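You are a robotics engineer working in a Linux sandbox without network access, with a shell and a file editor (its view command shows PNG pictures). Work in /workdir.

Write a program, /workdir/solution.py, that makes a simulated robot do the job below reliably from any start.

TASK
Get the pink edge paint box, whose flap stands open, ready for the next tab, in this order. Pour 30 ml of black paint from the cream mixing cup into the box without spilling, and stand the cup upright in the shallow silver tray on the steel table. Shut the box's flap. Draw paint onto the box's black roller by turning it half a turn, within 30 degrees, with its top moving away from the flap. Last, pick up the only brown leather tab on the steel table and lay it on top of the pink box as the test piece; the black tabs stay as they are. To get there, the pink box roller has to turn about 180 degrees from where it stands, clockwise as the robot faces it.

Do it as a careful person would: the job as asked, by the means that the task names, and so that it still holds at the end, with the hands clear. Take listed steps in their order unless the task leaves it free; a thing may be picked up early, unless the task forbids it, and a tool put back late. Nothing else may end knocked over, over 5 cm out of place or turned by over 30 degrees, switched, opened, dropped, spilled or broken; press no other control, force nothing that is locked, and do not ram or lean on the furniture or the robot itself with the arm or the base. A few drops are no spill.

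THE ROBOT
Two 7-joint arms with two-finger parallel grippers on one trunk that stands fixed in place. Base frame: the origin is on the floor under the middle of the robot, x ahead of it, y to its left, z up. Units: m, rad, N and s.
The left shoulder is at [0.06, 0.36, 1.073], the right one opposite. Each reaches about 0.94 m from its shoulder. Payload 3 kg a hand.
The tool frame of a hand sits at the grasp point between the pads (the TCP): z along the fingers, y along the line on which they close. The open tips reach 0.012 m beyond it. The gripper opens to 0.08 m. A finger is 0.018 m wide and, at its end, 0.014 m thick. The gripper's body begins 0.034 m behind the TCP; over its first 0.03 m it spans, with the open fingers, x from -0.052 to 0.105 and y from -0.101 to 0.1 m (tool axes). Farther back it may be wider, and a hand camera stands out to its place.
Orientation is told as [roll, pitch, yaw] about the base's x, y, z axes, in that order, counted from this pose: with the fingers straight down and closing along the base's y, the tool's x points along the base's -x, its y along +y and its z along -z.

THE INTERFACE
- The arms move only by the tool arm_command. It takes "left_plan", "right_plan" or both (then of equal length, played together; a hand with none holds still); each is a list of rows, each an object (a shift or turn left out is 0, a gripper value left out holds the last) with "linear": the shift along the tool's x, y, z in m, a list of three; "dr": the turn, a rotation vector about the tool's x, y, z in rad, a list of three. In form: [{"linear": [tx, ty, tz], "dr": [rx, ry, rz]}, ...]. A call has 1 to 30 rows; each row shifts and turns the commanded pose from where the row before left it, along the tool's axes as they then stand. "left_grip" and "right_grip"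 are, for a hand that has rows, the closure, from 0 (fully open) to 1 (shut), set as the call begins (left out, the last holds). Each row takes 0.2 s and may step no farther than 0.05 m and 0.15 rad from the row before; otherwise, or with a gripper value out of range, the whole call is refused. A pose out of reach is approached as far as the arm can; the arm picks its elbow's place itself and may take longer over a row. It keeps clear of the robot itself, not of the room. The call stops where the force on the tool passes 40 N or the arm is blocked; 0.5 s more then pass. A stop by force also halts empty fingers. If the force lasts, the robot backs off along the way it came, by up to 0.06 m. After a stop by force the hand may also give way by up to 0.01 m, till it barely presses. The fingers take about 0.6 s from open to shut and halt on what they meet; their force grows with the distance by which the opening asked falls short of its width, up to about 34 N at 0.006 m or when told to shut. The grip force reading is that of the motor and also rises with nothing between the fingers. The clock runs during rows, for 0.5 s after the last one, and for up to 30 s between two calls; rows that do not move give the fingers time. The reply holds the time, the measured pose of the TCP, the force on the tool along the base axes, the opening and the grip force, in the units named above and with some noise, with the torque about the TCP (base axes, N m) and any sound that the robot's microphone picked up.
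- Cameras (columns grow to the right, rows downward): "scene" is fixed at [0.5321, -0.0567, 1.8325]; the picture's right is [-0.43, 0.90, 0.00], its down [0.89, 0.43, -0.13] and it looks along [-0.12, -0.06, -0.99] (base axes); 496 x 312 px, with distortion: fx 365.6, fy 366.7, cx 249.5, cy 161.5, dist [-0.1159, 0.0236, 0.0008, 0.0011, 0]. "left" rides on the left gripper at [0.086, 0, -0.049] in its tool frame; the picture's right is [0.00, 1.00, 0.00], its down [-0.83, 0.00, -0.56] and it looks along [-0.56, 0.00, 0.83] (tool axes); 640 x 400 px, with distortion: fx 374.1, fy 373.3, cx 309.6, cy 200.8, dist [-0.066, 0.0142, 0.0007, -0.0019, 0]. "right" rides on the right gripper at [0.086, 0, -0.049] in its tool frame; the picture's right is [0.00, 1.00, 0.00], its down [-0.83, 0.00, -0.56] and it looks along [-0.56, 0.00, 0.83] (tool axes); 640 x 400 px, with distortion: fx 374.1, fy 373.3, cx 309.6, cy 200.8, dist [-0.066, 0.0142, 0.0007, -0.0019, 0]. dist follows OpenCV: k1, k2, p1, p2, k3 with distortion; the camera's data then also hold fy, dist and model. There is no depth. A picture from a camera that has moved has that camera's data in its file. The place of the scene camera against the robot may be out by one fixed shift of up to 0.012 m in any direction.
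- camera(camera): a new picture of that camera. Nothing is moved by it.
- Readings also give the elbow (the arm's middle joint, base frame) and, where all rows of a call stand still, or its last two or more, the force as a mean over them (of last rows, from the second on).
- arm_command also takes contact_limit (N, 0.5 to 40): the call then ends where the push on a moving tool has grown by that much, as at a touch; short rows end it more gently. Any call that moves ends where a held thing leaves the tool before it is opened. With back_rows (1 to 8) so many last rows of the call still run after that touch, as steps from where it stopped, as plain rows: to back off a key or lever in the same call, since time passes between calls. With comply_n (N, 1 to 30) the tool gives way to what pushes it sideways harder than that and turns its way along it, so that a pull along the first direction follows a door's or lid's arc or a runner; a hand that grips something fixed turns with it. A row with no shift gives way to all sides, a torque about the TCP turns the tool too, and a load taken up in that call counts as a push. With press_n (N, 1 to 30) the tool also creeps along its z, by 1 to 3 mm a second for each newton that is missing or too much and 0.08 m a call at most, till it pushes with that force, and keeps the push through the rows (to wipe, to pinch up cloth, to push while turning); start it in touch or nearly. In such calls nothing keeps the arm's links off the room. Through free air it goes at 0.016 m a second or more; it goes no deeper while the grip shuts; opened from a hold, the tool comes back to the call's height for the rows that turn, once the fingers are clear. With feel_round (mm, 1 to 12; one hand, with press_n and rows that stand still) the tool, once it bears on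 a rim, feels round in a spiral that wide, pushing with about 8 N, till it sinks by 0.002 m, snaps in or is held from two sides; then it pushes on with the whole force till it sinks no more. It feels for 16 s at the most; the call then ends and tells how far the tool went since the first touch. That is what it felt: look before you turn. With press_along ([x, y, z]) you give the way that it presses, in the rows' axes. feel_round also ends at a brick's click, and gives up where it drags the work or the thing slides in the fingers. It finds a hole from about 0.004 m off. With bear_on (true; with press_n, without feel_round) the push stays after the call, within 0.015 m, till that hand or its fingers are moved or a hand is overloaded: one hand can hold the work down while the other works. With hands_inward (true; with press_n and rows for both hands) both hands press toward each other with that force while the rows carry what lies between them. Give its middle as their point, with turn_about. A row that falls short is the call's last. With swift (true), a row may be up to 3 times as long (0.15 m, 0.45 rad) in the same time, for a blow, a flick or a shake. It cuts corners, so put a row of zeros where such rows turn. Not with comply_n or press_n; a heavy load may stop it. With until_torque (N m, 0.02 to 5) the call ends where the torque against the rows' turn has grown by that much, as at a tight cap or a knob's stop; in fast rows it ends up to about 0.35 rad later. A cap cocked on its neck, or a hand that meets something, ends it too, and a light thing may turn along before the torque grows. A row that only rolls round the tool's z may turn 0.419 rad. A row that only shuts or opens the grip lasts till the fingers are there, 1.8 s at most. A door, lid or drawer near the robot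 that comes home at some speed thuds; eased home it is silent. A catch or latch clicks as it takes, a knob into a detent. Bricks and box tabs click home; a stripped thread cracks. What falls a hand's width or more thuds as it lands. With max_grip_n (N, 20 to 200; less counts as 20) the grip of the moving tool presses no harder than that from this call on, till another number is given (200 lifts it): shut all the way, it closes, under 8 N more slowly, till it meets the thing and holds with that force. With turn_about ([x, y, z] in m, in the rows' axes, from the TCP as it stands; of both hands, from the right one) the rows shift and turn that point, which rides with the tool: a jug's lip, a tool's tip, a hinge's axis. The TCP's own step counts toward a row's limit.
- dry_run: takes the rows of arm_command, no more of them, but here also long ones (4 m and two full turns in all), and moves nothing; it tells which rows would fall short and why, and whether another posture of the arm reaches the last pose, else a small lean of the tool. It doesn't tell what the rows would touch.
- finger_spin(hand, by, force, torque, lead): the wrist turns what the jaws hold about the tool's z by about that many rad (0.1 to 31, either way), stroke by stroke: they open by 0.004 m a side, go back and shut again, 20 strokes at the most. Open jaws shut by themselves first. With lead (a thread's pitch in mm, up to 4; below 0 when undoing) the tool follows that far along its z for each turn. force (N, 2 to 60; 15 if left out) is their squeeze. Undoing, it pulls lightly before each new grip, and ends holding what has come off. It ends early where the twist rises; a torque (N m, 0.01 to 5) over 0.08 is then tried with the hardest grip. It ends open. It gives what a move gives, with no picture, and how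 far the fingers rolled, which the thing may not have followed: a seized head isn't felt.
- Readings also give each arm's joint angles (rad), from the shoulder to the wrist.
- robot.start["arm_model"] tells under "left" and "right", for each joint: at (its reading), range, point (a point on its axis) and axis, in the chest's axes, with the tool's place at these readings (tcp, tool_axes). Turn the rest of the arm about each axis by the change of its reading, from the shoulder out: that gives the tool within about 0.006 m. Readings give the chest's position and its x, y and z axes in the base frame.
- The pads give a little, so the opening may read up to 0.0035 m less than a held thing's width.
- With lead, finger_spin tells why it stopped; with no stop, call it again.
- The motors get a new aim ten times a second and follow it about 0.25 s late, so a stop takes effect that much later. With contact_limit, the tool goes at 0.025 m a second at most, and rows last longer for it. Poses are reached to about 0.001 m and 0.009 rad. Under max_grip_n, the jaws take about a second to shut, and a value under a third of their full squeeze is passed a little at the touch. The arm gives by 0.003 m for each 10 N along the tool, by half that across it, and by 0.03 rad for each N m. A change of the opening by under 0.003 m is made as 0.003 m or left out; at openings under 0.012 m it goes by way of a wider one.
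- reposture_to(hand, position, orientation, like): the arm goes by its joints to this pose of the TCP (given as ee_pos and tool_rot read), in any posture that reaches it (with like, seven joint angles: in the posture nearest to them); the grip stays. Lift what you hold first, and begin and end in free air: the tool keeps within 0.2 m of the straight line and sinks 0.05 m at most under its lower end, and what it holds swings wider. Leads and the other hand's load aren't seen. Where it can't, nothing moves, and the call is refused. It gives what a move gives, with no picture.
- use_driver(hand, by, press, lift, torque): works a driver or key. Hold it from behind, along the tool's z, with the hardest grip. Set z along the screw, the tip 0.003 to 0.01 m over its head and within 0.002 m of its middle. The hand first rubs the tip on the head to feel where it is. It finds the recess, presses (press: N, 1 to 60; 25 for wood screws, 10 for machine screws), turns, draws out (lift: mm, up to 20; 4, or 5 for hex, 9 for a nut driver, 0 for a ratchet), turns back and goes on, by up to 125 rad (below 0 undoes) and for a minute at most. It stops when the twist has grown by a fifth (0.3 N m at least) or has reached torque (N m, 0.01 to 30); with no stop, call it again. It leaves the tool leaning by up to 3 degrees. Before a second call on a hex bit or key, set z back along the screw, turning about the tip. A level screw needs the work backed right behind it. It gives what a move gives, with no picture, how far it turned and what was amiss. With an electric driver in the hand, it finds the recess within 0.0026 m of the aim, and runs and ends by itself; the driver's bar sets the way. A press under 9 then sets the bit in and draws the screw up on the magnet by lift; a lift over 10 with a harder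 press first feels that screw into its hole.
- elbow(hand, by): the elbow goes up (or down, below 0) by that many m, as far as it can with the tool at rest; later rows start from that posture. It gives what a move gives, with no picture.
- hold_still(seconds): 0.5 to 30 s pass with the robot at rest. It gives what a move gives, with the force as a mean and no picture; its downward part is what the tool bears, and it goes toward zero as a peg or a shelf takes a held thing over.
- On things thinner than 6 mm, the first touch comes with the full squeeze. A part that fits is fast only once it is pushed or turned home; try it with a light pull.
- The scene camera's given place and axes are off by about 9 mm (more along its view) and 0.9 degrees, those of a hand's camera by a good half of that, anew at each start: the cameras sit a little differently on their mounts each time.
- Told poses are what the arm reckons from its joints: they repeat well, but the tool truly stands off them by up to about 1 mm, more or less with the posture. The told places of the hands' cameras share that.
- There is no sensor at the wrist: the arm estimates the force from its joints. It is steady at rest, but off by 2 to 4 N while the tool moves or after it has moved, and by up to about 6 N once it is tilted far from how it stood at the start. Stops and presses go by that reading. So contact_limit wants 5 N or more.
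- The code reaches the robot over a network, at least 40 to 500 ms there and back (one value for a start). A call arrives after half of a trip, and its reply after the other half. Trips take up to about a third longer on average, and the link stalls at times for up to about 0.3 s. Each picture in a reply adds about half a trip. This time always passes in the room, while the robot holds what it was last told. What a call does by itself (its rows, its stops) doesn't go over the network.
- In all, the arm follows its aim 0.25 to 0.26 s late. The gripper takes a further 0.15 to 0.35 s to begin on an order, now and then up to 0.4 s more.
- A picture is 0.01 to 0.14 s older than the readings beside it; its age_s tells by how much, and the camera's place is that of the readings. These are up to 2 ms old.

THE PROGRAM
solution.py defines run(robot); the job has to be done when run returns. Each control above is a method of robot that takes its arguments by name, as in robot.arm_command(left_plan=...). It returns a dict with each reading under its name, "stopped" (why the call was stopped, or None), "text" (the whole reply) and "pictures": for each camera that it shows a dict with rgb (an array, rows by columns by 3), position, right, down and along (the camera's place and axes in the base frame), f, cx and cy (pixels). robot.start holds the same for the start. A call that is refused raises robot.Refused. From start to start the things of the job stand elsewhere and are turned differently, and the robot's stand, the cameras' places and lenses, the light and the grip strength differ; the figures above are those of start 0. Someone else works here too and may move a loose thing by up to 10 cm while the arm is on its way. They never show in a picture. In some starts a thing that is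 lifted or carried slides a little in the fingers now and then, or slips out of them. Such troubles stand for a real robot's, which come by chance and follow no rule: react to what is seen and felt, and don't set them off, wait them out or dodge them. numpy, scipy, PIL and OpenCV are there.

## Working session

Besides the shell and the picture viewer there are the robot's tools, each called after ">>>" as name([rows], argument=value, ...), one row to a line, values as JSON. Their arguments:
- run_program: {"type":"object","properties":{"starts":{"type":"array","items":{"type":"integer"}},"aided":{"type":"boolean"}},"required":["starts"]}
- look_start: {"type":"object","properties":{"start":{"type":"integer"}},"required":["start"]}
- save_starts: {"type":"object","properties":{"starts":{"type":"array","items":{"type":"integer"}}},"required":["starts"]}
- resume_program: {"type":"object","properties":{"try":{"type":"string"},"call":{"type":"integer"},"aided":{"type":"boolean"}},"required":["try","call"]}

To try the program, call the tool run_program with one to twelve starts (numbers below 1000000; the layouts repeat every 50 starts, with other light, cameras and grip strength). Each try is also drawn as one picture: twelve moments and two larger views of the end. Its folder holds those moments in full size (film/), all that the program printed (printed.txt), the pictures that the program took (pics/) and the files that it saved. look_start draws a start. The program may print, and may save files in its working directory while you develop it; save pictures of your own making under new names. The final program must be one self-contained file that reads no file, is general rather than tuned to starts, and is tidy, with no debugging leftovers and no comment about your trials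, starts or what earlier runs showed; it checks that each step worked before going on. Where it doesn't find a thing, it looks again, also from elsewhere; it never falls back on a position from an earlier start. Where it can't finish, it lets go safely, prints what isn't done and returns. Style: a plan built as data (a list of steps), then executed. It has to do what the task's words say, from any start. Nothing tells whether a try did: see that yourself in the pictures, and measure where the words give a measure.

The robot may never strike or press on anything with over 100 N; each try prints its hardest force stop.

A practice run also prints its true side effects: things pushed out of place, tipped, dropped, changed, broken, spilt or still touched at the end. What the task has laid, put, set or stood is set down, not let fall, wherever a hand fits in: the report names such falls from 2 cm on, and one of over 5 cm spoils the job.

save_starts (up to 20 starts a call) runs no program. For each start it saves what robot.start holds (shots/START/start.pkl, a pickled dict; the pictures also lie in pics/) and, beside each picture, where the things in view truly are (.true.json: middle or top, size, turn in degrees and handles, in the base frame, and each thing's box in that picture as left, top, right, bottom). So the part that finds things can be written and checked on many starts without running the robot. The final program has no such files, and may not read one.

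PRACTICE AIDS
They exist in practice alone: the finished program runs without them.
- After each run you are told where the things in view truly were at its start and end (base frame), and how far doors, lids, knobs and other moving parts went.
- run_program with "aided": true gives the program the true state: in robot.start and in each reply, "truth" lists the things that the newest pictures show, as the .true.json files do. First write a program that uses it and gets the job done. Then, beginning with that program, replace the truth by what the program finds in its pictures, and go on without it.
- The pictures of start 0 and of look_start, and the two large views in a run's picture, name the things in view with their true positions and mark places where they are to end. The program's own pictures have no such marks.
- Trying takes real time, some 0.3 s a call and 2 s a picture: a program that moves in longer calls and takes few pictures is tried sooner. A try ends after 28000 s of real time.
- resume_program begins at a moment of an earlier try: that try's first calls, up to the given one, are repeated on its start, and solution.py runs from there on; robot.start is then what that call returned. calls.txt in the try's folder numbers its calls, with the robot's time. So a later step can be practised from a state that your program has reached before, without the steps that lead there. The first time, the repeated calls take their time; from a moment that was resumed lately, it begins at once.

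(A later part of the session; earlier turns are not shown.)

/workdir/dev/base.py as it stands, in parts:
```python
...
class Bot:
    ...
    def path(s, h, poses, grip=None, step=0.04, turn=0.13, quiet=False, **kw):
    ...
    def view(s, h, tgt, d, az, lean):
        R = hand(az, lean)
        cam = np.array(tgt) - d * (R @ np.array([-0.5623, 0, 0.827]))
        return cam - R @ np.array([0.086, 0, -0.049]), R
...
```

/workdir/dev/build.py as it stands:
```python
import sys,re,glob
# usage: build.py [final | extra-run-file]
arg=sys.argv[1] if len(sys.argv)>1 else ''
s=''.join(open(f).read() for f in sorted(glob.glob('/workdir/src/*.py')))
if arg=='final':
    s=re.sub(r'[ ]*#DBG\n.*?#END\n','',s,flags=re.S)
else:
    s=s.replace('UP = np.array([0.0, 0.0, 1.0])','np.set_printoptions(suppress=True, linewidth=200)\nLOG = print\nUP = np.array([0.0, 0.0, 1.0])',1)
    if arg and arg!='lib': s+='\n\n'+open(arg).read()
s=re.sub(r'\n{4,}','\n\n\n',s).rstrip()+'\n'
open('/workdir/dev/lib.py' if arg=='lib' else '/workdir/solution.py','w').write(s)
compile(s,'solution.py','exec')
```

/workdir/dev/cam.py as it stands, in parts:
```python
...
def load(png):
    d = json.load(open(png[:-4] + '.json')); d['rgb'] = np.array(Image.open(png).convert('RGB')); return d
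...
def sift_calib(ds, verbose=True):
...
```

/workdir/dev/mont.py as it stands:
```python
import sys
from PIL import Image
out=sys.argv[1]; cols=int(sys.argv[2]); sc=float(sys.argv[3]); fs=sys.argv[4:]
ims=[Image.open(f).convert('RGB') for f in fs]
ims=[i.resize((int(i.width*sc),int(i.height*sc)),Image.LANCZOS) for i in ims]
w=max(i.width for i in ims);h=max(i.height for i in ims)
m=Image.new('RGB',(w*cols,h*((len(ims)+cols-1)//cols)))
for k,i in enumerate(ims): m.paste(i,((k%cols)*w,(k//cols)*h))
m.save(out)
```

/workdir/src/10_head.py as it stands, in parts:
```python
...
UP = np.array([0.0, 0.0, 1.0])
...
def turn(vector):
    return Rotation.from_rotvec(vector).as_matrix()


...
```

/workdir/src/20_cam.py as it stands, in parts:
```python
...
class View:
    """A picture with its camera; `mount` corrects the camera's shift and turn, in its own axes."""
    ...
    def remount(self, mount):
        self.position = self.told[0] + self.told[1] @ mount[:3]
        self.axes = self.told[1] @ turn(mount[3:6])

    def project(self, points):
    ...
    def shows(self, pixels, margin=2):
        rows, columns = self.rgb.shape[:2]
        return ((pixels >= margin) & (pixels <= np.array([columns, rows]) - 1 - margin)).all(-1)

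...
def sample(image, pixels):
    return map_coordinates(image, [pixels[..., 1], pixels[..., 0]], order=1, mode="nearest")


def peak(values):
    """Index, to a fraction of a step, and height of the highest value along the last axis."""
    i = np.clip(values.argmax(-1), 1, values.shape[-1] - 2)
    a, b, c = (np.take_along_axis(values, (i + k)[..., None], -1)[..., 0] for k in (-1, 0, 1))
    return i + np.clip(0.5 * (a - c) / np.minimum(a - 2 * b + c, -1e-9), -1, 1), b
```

```bash
cd /workdir && ls runs/012_start44/pics | head -50 && python dev/mont.py tmp/m.png 4 0.6 runs/012_start44/pics/*right.png runs/012_start44/pics/*left.png && cat shots/44/pics/000_scene.true.json | head -c 3000
```

```text
000_left.json
000_left.png
000_right.json
000_right.png
000_scene.json
000_scene.png
003_right.json
003_right.png
006_right.json
006_right.png
008_right.json
008_right.png
011_right.json
011_right.png
013_right.json
013_right.png
015_right.json
015_right.png
016_scene.json
016_scene.png
018_right.json
018_right.png
020_right.json
020_right.png
023_right.json
023_right.png
027_left.json
027_left.png
029_left.json
029_left.png
032_left.json
032_left.png
034_left.json
034_left.png
037_left.json
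037_left.png
038_scene.json
038_scene.png
{"time_s": 0.0, "things": [{"name": "mixing cup", "centre": [0.425, -0.247, 0.795], "size": [0.072, 0.07, 0.09], "yaw": 19.0, "tilt": 0, "foot_top_z": [0.75, 0.84], "box": [186, 157, 205, 176]}, {"name": "edge paint box", "centre": [0.26, -0.194, 0.788], "size": [0.13, 0.11, 0.04], "yaw": -95.0, "tilt": 0, "foot_top_z": [0.768, 0.808], "box": [195, 116, 229, 145]}, {"name": "drying tray", "centre": [0.791, -0.176, 0.758], "size": [0.18, 0.13, 0.016], "yaw": -9.0, "tilt": 0, "foot_top_z": [0.75, 0.766], "box": [190, 234, 230, 283]}, {"name": "pink paint box flap", "centre": [0.26, -0.195, 0.838], "handles": [[0.259, -0.206, 0.862]], "moves": "turns", "axis": [1.0, -0.08, 0.0], "pivot": [0.261, -0.183, 0.809], "now": 115.0, "shut_open": [0.0, 115.0], "box": [206, 115, 216, 140]}, {"name": "pink box roller", "centre": [0.258, -0.224, 0.794], "moves": "turns", "axis": [1.0, -0.08, 0.0], "pivot": [0.258, -0.224, 0.794], "now": 0.0, "shut_open": [0.0, 360.0], "box": [200, 122, 208, 137]}, {"name": "leather tab", "centre": [0.32, 0.251, 0.751], "size": [0.031, 0.016, 0.002], "yaw": -80.0, "tilt": 0, "foot_top_z": [0.75, 0.752], "box": [310, 148, 317, 152]}, {"name": "leather tab", "centre": [0.419, 0.042, 0.758], "size": [0.031, 0.016, 0.002], "yaw": 1.0, "tilt": 18, "foot_top_z": [0.753, 0.763]}, {"name": "leather tab", "centre": [0.409, 0.023, 0.757], "size": [0.031, 0.016, 0.002], "yaw": 5.0, "tilt": 14, "foot_top_z": [0.752, 0.762]}, {"name": "leather tab", "centre": [0.416, 0.032, 0.756], "size": [0.031, 0.016, 0.002], "yaw": -33.0, "tilt": 3, "foot_top_z": [0.754, 0.758]}, {"name": "leather tab", "centre": [0.445, 0.03, 0.758], "size": [0.031, 0.016, 0.002], "yaw": -39.0, "tilt": 13, "foot_top_z": [0.754, 0.763], "box": [259, 172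, 266, 180]}, {"name": "leather tab", "centre": [0.408, 0.001, 0.758], "size": [0.031, 0.016, 0.002], "yaw": -36.0, "tilt": 11, "foot_top_z": [0.754, 0.762]}, {"name": "leather tab", "centre": [0.414, 0.005, 0.757], "size": [0.031, 0.016, 0.002], "yaw": 11.0, "tilt": 11, "foot_top_z": [0.753, 0.761]}, {"name": "leather tab", "centre": [0.378, -0.017, 0.761], "size": [0.031, 0.016, 0.002], "yaw": 74.0, "tilt": 5, "foot_top_z": [0.758, 0.764], "box": [249, 158, 256, 163]}, {"name": "leather tab", "centre": [0.416, 0.026, 0.754], "size": [0.031, 0.016, 0.002], "yaw": 3.0, "tilt": 4, "foot_top_z": [0.752, 0.756]}, {"name": "leather tab", "centre": [0.42, 0.008, 0.755], "size": [0.031, 0.016, 0.002], "yaw": -1.0, "tilt": 11, "foot_top_z": [0.751, 0.759]}, {"name": "leather tab", "centre": [0.382, 0.03, 0.754], "size": [0.031, 0.016, 0.002], "yaw": 33.0, "tilt": 5, "foot_top_z": [0.752, 0.756]}]}
```

View /workdir/tmp/m.png

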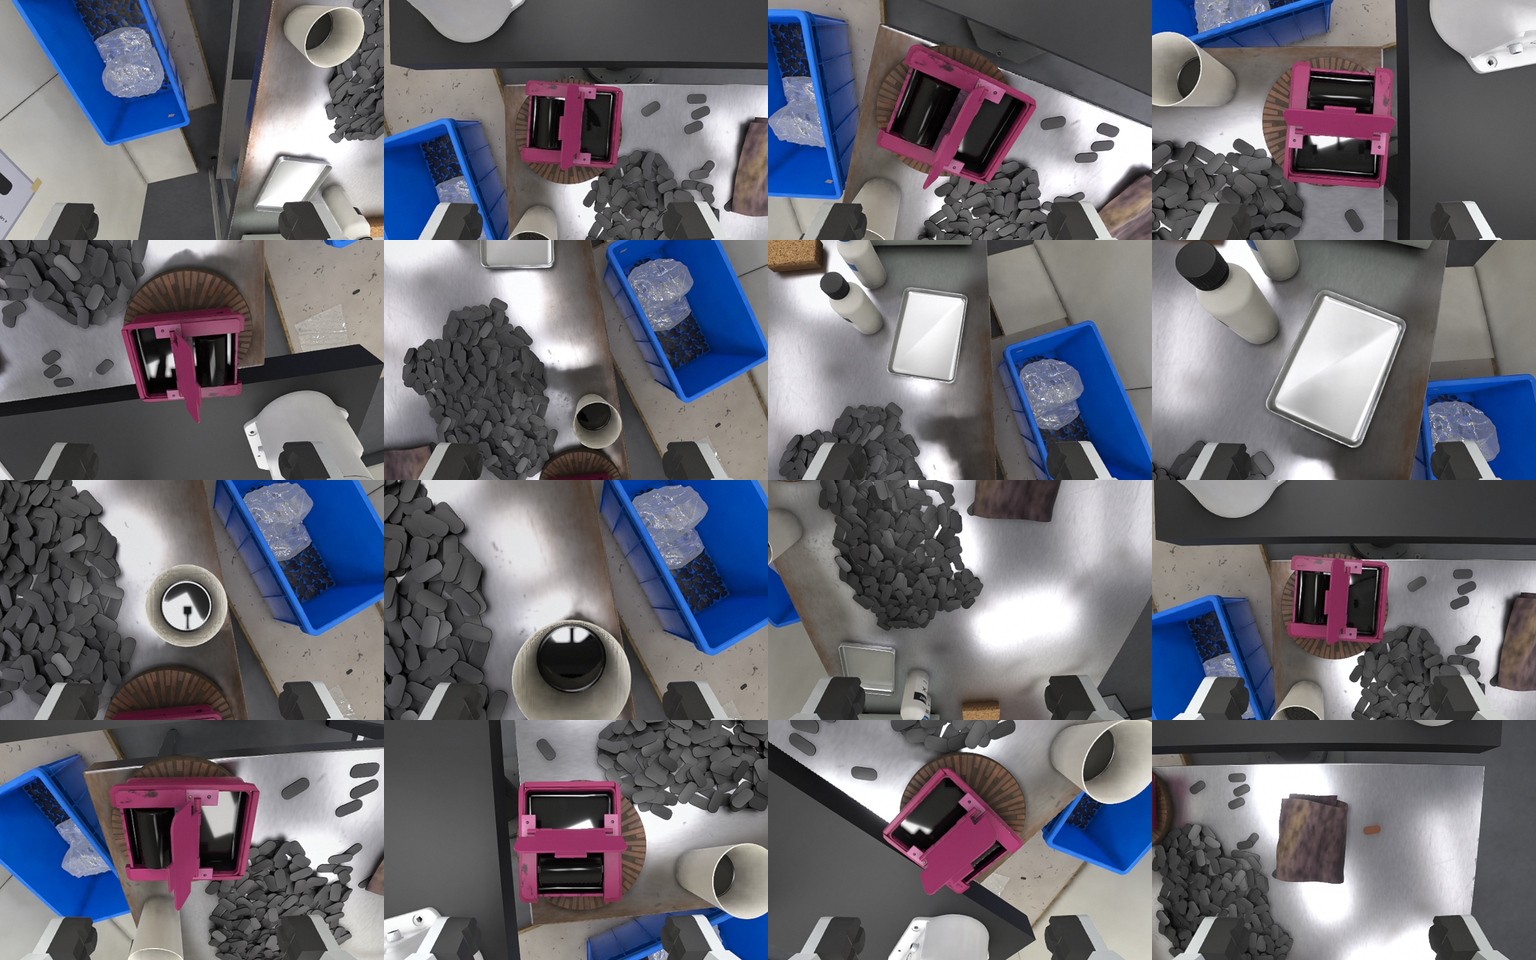

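```bash
cd /workdir && python - <<'E'
from PIL import Image
import glob
fs=['runs/012_start44/pics/008_right.png','runs/012_start44/pics/029_left.png','runs/012_start44/pics/034_left.png','runs/012_start44/pics/011_right.png']
bx=[(200,80,440,330),(170,80,450,330),(170,60,450,330),(180,80,440,330)]
m=Image.new('RGB',(1600,1500))
for k,(f,b) in enumerate(zip(fs,bx)):
    i=Image.open(f).crop(b); i=i.resize((int(i.width*2.8),int(i.height*2.8)),Image.BICUBIC); m.paste(i,((k%2)*800,(k//2)*750))
m.save('tmp/m.png')
E
ls runs/006_start0/pics | tr '\n' ' '; for s in 44 8 24 9 0; do python - <<E
import json
for t in json.load(open('/workdir/shots/$s/pics/000_scene.true.json'))['things']:
    if t['name'] in('edge paint box','pink paint box flap','mixing cup','drying tray'): print($s,t['name'],t['centre'],t.get('yaw'),t.get('pivot'),t.get('axis'))
E
done
```

```text
000_left.json 000_left.png 000_right.json 000_right.png 000_scene.json 000_scene.png 005_right.json 005_right.png 008_right.json 008_right.png 012_right.json 012_right.png 015_right.json 015_right.png 019_right.json 019_right.png 022_right.json 022_right.png 026_right.json 026_right.png 029_right.json 029_right.png 033_right.json 033_right.png 036_right.json 036_right.png 040_right.json 040_right.png 043_right.json 043_right.png 047_right.json 047_right.png 051_right.json 051_right.png 055_left.json 055_left.png 057_left.json 057_left.png 061_left.json 061_left.png 062_right.json 062_right.png 44 mixing cup [0.425, -0.247, 0.795] 19.0 None None
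44 edge paint box [0.26, -0.194, 0.788] -95.0 None None
44 drying tray [0.791, -0.176, 0.758] -9.0 None None
44 pink paint box flap [0.26, -0.195, 0.838] None [0.261, -0.183, 0.809] [1.0, -0.08, 0.0]
8 mixing cup [0.49, -0.28, 0.795] -90.0 None None
8 edge paint box [0.31, -0.244, 0.788] -95.0 None None
8 drying tray [0.884, -0.273, 0.758] -164.0 None None
8 pink paint box flap [0.31, -0.245, 0.838] None [0.311, -0.233, 0.809] [1.0, -0.08, 0.0]
24 mixing cup [0.783, -0.19, 0.795] -60.0 None None
24 edge paint box [0.46, -0.144, 0.788] -95.0 None None
24 drying tray [0.932, -0.143, 0.758] -89.0 None None
24 pink paint box flap [0.46, -0.145, 0.838] None [0.461, -0.133, 0.809] [1.0, -0.08, 0.0]
9 mixing cup [0.65, -0.194, 0.795] -23.0 None None
9 edge paint box [0.46, -0.144, 0.788] -95.0 None None
9 drying tray [0.8, -0.195, 0.758] 0.0 None None
9 pink paint box flap [0.46, -0.145, 0.838] None [0.461, -0.133, 0.809] [1.0, -0.08, 0.0]
0 mixing cup [0.584, -0.207, 0.795] 48.0 None None
0 edge paint box [0.41, -0.144, 0.788] -95.0 None None
0 drying tray [0.75, -0.195, 0.758] 0.0 None None
0 pink paint box flap [0.41, -0.145, 0.838] None [0.411, -0.133, 0.809] [1.0, -0.08, 0.0]
```

View /workdir/tmp/m.png

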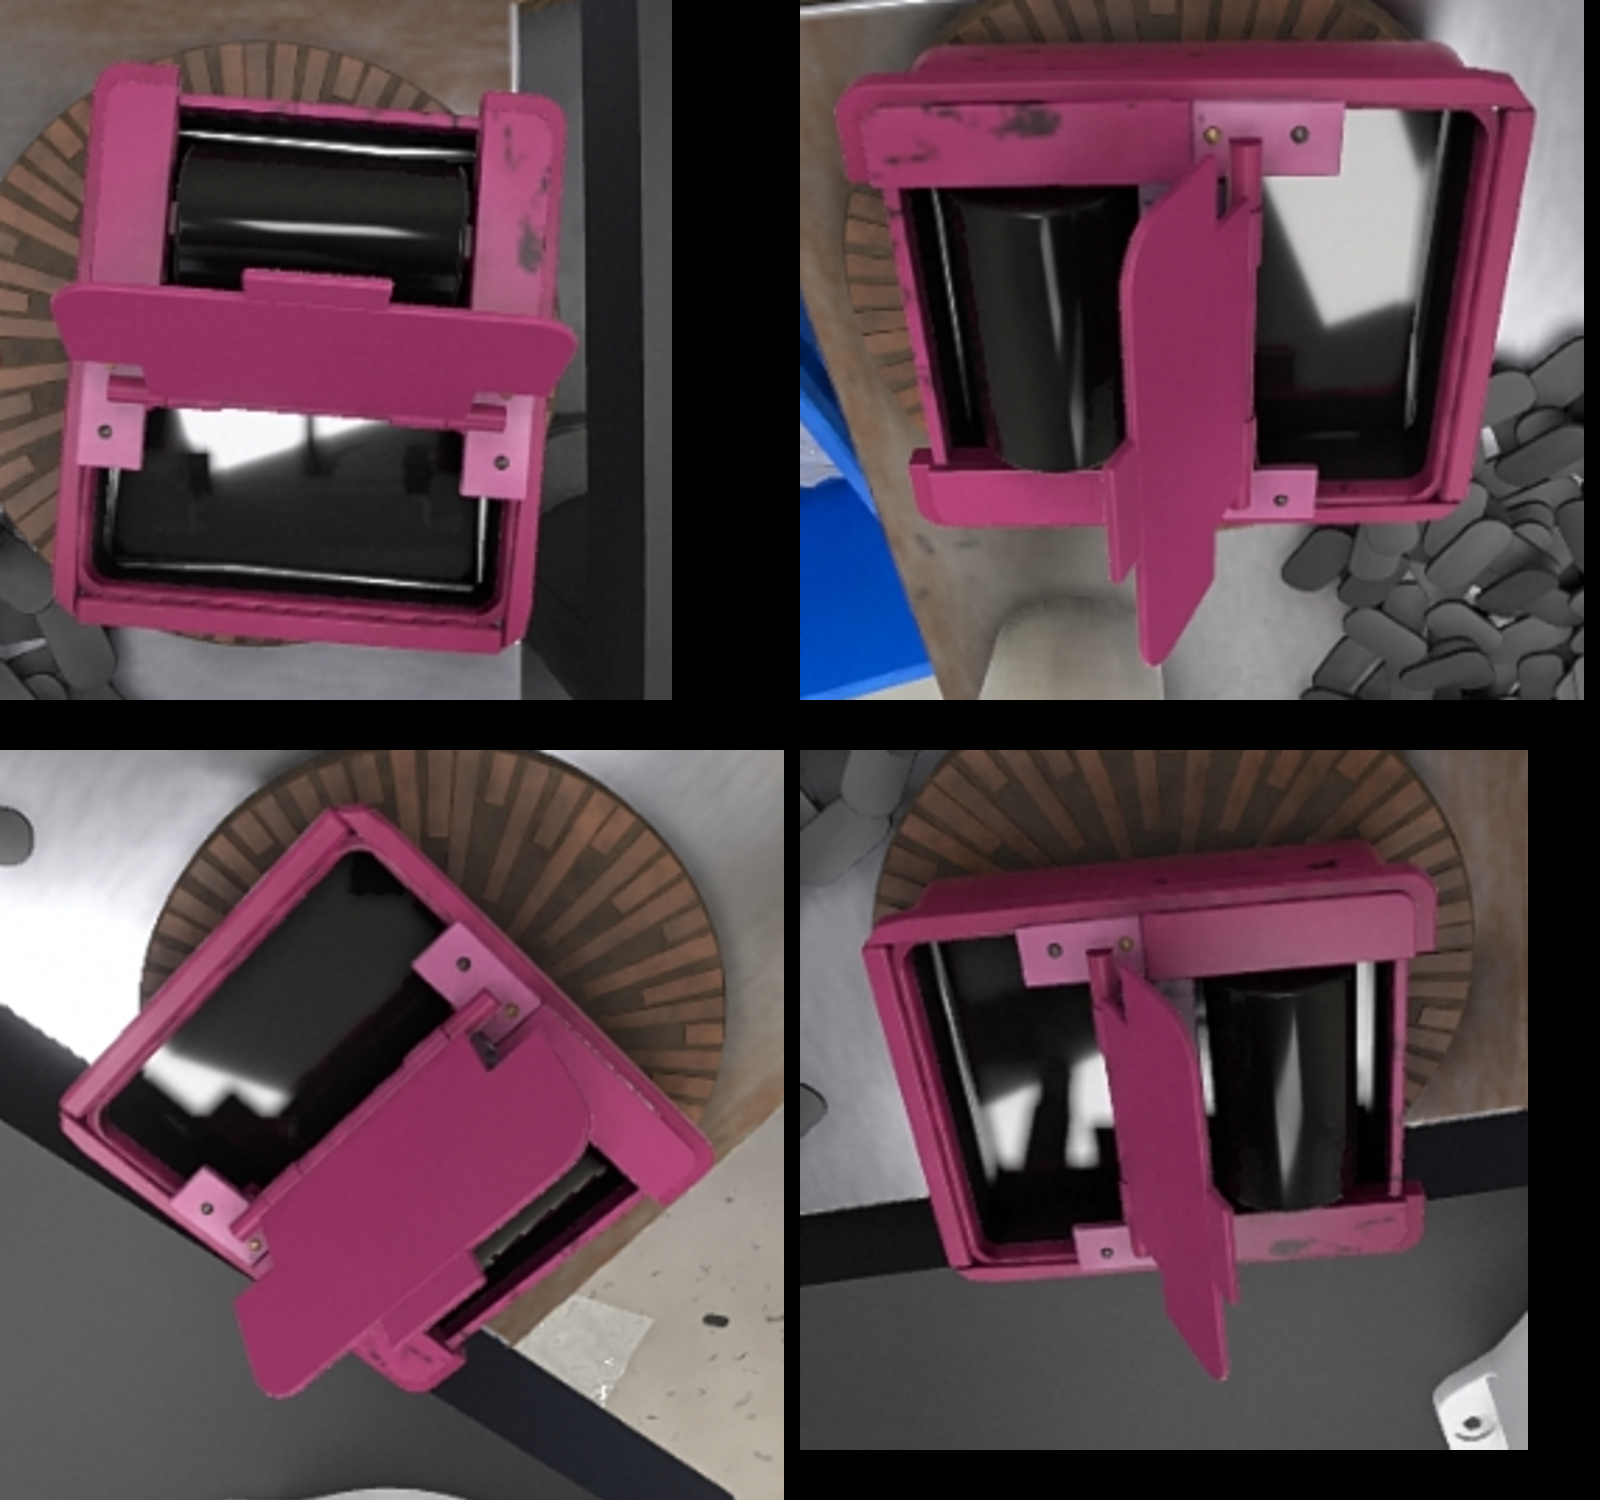

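```bash
cd /workdir && cat > dev/boxfit0.py <<'E'
import sys,glob,itertools,json; sys.path.insert(0,'dev')
from lib import *
from cam import load, sift_calib
def block(*r): return np.array(list(itertools.product(*r)),float)
names='tub_u tub_v0 tub_v1 tub_z fr_u fr_v1 fr_v0 fr_top fr_bot rail_u flap_u flap_l flap_t0 flap_t1'.split()
G0=np.array([.049,-.058,.059,.768,.054,.064,-.064,.807,.799,.035,.05,.05,-.001,.002])
def blocks(box,g):
    x,y,dz,yaw,flap=box
    tu,tv0,tv1,tz,fu,fv1,fv0,ft,fb,ru,flu,fl,f0,f1=g
    B=[block((-tu,tu),(tv0,tv1),(tz,.80)),block((-fu,fu),(-.04,fv1),(fb,ft)),block((-fu,-ru),(fv0,0),(fb,ft)),block((ru,fu),(fv0,0),(fb,ft))]
    B.append(block((-flu,flu),(0,fl),(f0,f1))@turn([math.radians(flap),0,0]).T+[0,.011,.809])
    return np.array(B)@turn(UP*math.radians(yaw)).T+[x,y,dz]
def pinkness(rgb): return (rgb[...,0]+rgb[...,2])/2-rgb[...,1]
def corr(view,B,reach):
    px=view.project(B); hulls=[cv2.convexHull(p.astype(np.float32),returnPoints=False)[:,0] for p in px]
    W=[];N=[]
    for k,h in enumerate(hulls):
        for a,b in zip(h,np.roll(h,-1)):
            L=np.linalg.norm(B[k,a]-B[k,b]); d=px[k,b]-px[k,a]; n=np.array([d[1],-d[0]])/np.linalg.norm(d)
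            if n@(px[k,a]-px[k].mean(0))<0: n=-n
            if L<0.035 or (k==0 and abs(B[k,a,2]-B[k,b,2])>.01): continue
            for t in np.arange(.01,L-.01,.003)/L:
                p=view.project(B[k,a]*(1-t)+B[k,b]*t)+n*1.0
                if all(cv2.pointPolygonTest(px[j][hulls[j]].astype(np.float32),tuple(p),False)<0 for j in range(len(B)) if j!=k):
                    w=np.zeros(B.shape[0]*8); w[k*8+a]=1-t; w[k*8+b]=t; W.append(w);N.append(n)
    W=np.array(W);N=np.array(N); P=view.project(W@B.reshape(-1,3))
    s=np.arange(-reach,reach+.01,.5)
    prof=sample(view.pink,P[:,None]+s[None,:,None]*N[:,None])
    i,h=peak(-gaussian_filter1d(prof,1.5,axis=1,order=1,mode='nearest'))
    ok=(h>2.5)&view.shows(P,4)
    return W[ok],N[ok],(P+(i*.5-reach)[:,None]*N)[ok]
S=[]
for run,s in [('006_start0',0),('012_start44',44),('012_start8',8),('012_start24',24),('012_start9',9)]:
    t=[t for t in json.load(open(f'shots/{s}/pics/000_scene.true.json'))['things'] if t['name']=='edge paint box'][0]['centre']
    for side in('right','left'):
        fs=sorted(glob.glob(f'runs/{run}/pics/*{side}.png'))[1:]
        if run[:3]=='012': fs=fs[:4]
        elif side=='left': continue
        else: fs=fs[:11]
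        ds=[load(f) for f in fs]
        V=[View(d) for d in ds]
        for v in V: v.pink=pinkness(v.rgb)
        e=sift_calib(ds)
        S.append(dict(n=run+side,V=V,t=np.array(t[:2]),m=e,sift=e.copy()))
if __name__=='__main__':
    g=G0.copy(); yaw=-4.7
    for reach in (14,8,4,3,3):
        for s in S:
            B=blocks([*s['t'],0,yaw,115],g)
            s['C']=[]
            for v in s['V']: v.remount(s['m']); s['C'].append(corr(v,B,reach))
        def res(p):
            out=[(p[:14]-G0)/.002]
            for k,s in enumerate(S):
                B=blocks([*s['t'],0,p[14],115],p[:14]).reshape(-1,3); m=p[15+6*k:21+6*k]
                for v,(W,N,Q) in zip(s['V'],s['C']):
                    v.remount(m); out.append(((v.project(W@B)-Q)*N).sum(1))
            return np.concatenate(out)
        p=least_squares(res,np.r_[g,yaw,np.concatenate([s['m'] for s in S])],loss='cauchy',f_scale=reach/4,x_scale=np.r_[[.001]*14,1,[.003]*(6*len(S))],max_nfev=8).x
        g=p[:14];yaw=p[14]
        for k,s in enumerate(S): s['m']=p[15+6*k:21+6*k]
        print(reach,np.median(abs(res(p))),dict(zip(names,g.round(4).tolist())),yaw)
    for s in S:
        print(s['n'],(1000*s['m']).round(1),'sift',(1000*s['sift']).round(1))
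    ims=[]
    for s in (S[1],S[2],S[3],S[4]):
        B=blocks([*s['t'],0,yaw,115],g).reshape(-1,3)
        for v,(W,N,Q) in zip(s['V'],s['C']):
            v.remount(s['m']); P=v.project(W@B); c=P.mean(0).astype(int)
            im=cv2.resize(v.rgb.astype(np.uint8),None,fx=1.5,fy=1.5)
            for p,q in zip(P,Q): cv2.circle(im,tuple(((p+.5)*1.5).astype(int)),1,(0,255,0) if np.linalg.norm(p-q)<1 else (255,255,0),-1)
            ims.append(cv2.getRectSubPix(im,(400,380),(float(c[0]*1.5),float(c[1]*1.5))))
    cv2.imwrite('tmp/m.png',np.vstack([np.hstack(ims[i:i+4]) for i in range(0,16,4)])[...,::-1])
    import pickle; pickle.dump({s['n']:s['m'] for s in S},open('tmp/mounts.pkl','wb'))
E
python dev/build.py lib && time python dev/boxfit0.py
```

```text
matches 2474 inl 937 med 14.424210618924283 e [-0.0003 -0.0005  0.0008 -0.0031  0.0009 -0.0037]
matches 306 inl 125 med 3.98639114111052 e [-0.003  -0.0009  0.0021  0.013   0.0051  0.0082]
matches 341 inl 120 med 18.009632182836835 e [-0.001  -0.0004 -0.0001 -0.0004  0.0045  0.004 ]
matches 312 inl 138 med 2.109076904515338 e [ 0.0063  0.0008 -0.0024 -0.0046 -0.001  -0.0158]
matches 345 inl 186 med 1.0107914113120051 e [-0.0035  0.0005 -0.0006  0.0068 -0.0121 -0.0102]
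matches 437 inl 239 med 0.6927562068724483 e [ 0.0013 -0.001   0.0049 -0.0009 -0.0076  0.0076]
matches 407 inl 172 med 7.91433479057986 e [ 0.0002  0.0007  0.0056  0.0002 -0.0021 -0.0024]
matches 335 inl 156 med 2.1416376660602756 e [-0.0013 -0.0021  0.0044 -0.0048  0.0042  0.0031]
matches 305 inl 138 med 5.451016273289857 e [ 0.0046 -0.0058  0.0168 -0.0064  0.0086  0.0028]
14 0.47900631399781257 {'tub_u': 0.0507, 'tub_v0': -0.0597, 'tub_v1': 0.0563, 'tub_z': 0.7706, 'fr_u': 0.0551, 'fr_v1': 0.0649, 'fr_v0': -0.0659, 'fr_top': 0.8047, 'fr_bot': 0.801, 'rail_u': 0.0348, 'flap_u': 0.0501, 'flap_l': 0.0515, 'flap_t0': -0.0018, 'flap_t1': -0.0005} -4.7816248152880245
8 0.44820701059419876 {'tub_u': 0.0508, 'tub_v0': -0.0597, 'tub_v1': 0.0594, 'tub_z': 0.7708, 'fr_u': 0.0551, 'fr_v1': 0.0649, 'fr_v0': -0.0639, 'fr_top': 0.8048, 'fr_bot': 0.8011, 'rail_u': 0.035, 'flap_u': 0.05, 'flap_l': 0.0509, 'flap_t0': -0.0019, 'flap_t1': -0.0005} -4.801442781090437
4 0.38209746185620974 {'tub_u': 0.0508, 'tub_v0': -0.0597, 'tub_v1': 0.0595, 'tub_z': 0.771, 'fr_u': 0.055, 'fr_v1': 0.0648, 'fr_v0': -0.0638, 'fr_top': 0.8049, 'fr_bot': 0.8016, 'rail_u': 0.035, 'flap_u': 0.0499, 'flap_l': 0.051, 'flap_t0': -0.0021, 'flap_t1': -0.0006} -4.781441762429691
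3 0.354353512535935 {'tub_u': 0.0509, 'tub_v0': -0.0597, 'tub_v1': 0.0593, 'tub_z': 0.7709, 'fr_u': 0.055, 'fr_v1': 0.0648, 'fr_v0': -0.064, 'fr_top': 0.8049, 'fr_bot': 0.8016, 'rail_u': 0.035, 'flap_u': 0.0499, 'flap_l': 0.051, 'flap_t0': -0.0021, 'flap_t1': -0.0006} -4.814782806807429
3 0.35384847137964287 {'tub_u': 0.0509, 'tub_v0': -0.0597, 'tub_v1': 0.0594, 'tub_z': 0.7709, 'fr_u': 0.055, 'fr_v1': 0.0648, 'fr_v0': -0.0641, 'fr_top': 0.8049, 'fr_bot': 0.8016, 'rail_u': 0.035, 'flap_u': 0.0499, 'flap_l': 0.051, 'flap_t0': -0.0021, 'flap_t1': -0.0006} -4.813296239503508
006_start0right [ 0.4  0.9 -0.3  0.6 -1.7 -0.1] sift [-0.3 -0.5  0.8 -3.1  0.9 -3.7]
012_start44right [-0.  -1.2  2.9 12.3 -4.4  8.4] sift [-3.  -0.9  2.1 13.   5.1  8.2]
012_start44left [  3.1  -1.3   4.6  -4.2 -10.5   8.8] sift [-1.  -0.4 -0.1 -0.4  4.5  4. ]
012_start8right [ 5.2  3.9 -4.4  5.   3.5 -5.3] sift [  6.3   0.8  -2.4  -4.6  -1.  -15.8]
012_start8left [ -3.9  -0.5  -3.    3.8 -10.4  -8. ] sift [ -3.5   0.5  -0.6   6.8 -12.1 -10.2]
012_start24right [  2.6   0.2   5.2   4.3 -11.5  14.8] sift [ 1.3 -1.   4.9 -0.9 -7.6  7.6]
012_start24left [ 0.7 -0.   7.3 -1.6 -4.4  2.7] sift [ 0.2  0.7  5.6  0.2 -2.1 -2.4]
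012_start9right [ 1.  -0.7  4.4  2.2 -2.6  3.5] sift [-1.3 -2.1  4.4 -4.8  4.2  3.1]
012_start9left [ 4.1 -1.9 17.  10.5  8.4  7.1] sift [ 4.6 -5.8 16.8 -6.4  8.6  2.8]
real	0m15.179s
user	0m20.508s
sys	0m0.674s
```

View /workdir/tmp/m.png

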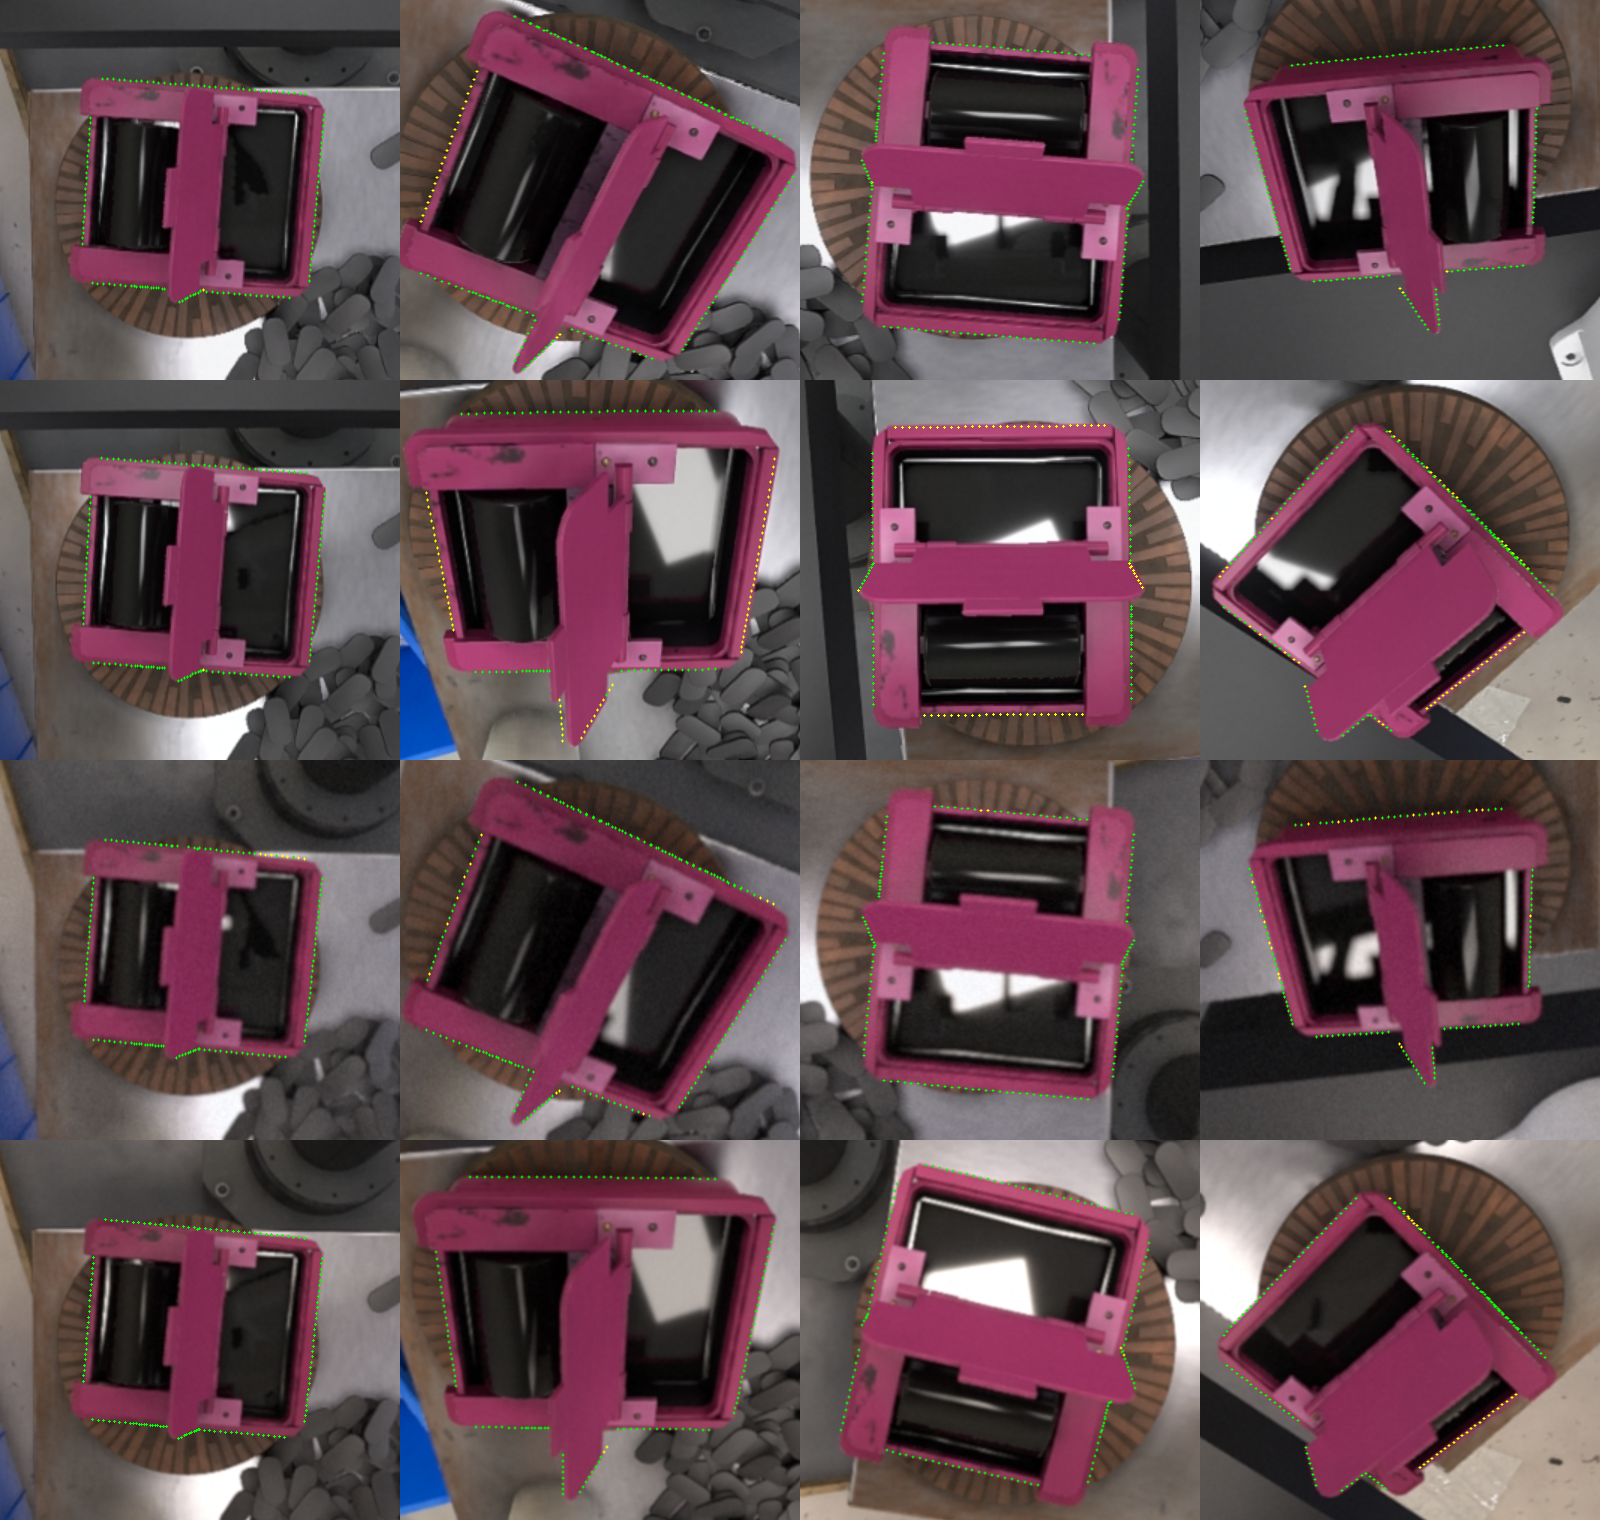

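```bash
cd /workdir && ls runs/008_start0/pics | grep png | tr '\n' ' '; for s in 8 24 9; do ls runs/012_start$s/pics | grep right.png | tr '\n' ' '; echo; done; python - <<'E'
from PIL import Image
import glob
fs=['runs/008_start0/pics/036_right.png','runs/008_start0/pics/061_right.png']+[sorted(glob.glob(f'runs/012_start{s}/pics/*right.png'))[-1] for s in (44,8,24,9)]
m=Image.new('RGB',(1620,1080))
for k,f in enumerate(fs):
    i=Image.open(f).crop((175,130,445,400)); i=i.resize((540,540),Image.BICUBIC); m.paste(i,((k%3)*540,(k//3)*540))
m.save('tmp/m.png')
E
```

```text
028_right.png 036_right.png 040_right.png 043_right.png 044_left.png 046_right.png 047_left.png 050_right.png 051_left.png 053_right.png 054_left.png 057_right.png 058_left.png 061_right.png 000_right.png 003_right.png 006_right.png 008_right.png 011_right.png 013_right.png 015_right.png 018_right.png 021_right.png 023_right.png 
000_right.png 003_right.png 006_right.png 008_right.png 011_right.png 013_right.png 015_right.png 018_right.png 020_right.png 022_right.png 
000_right.png 003_right.png 006_right.png 008_right.png 011_right.png 013_right.png 015_right.png 018_right.png 020_right.png 023_right.png 
```

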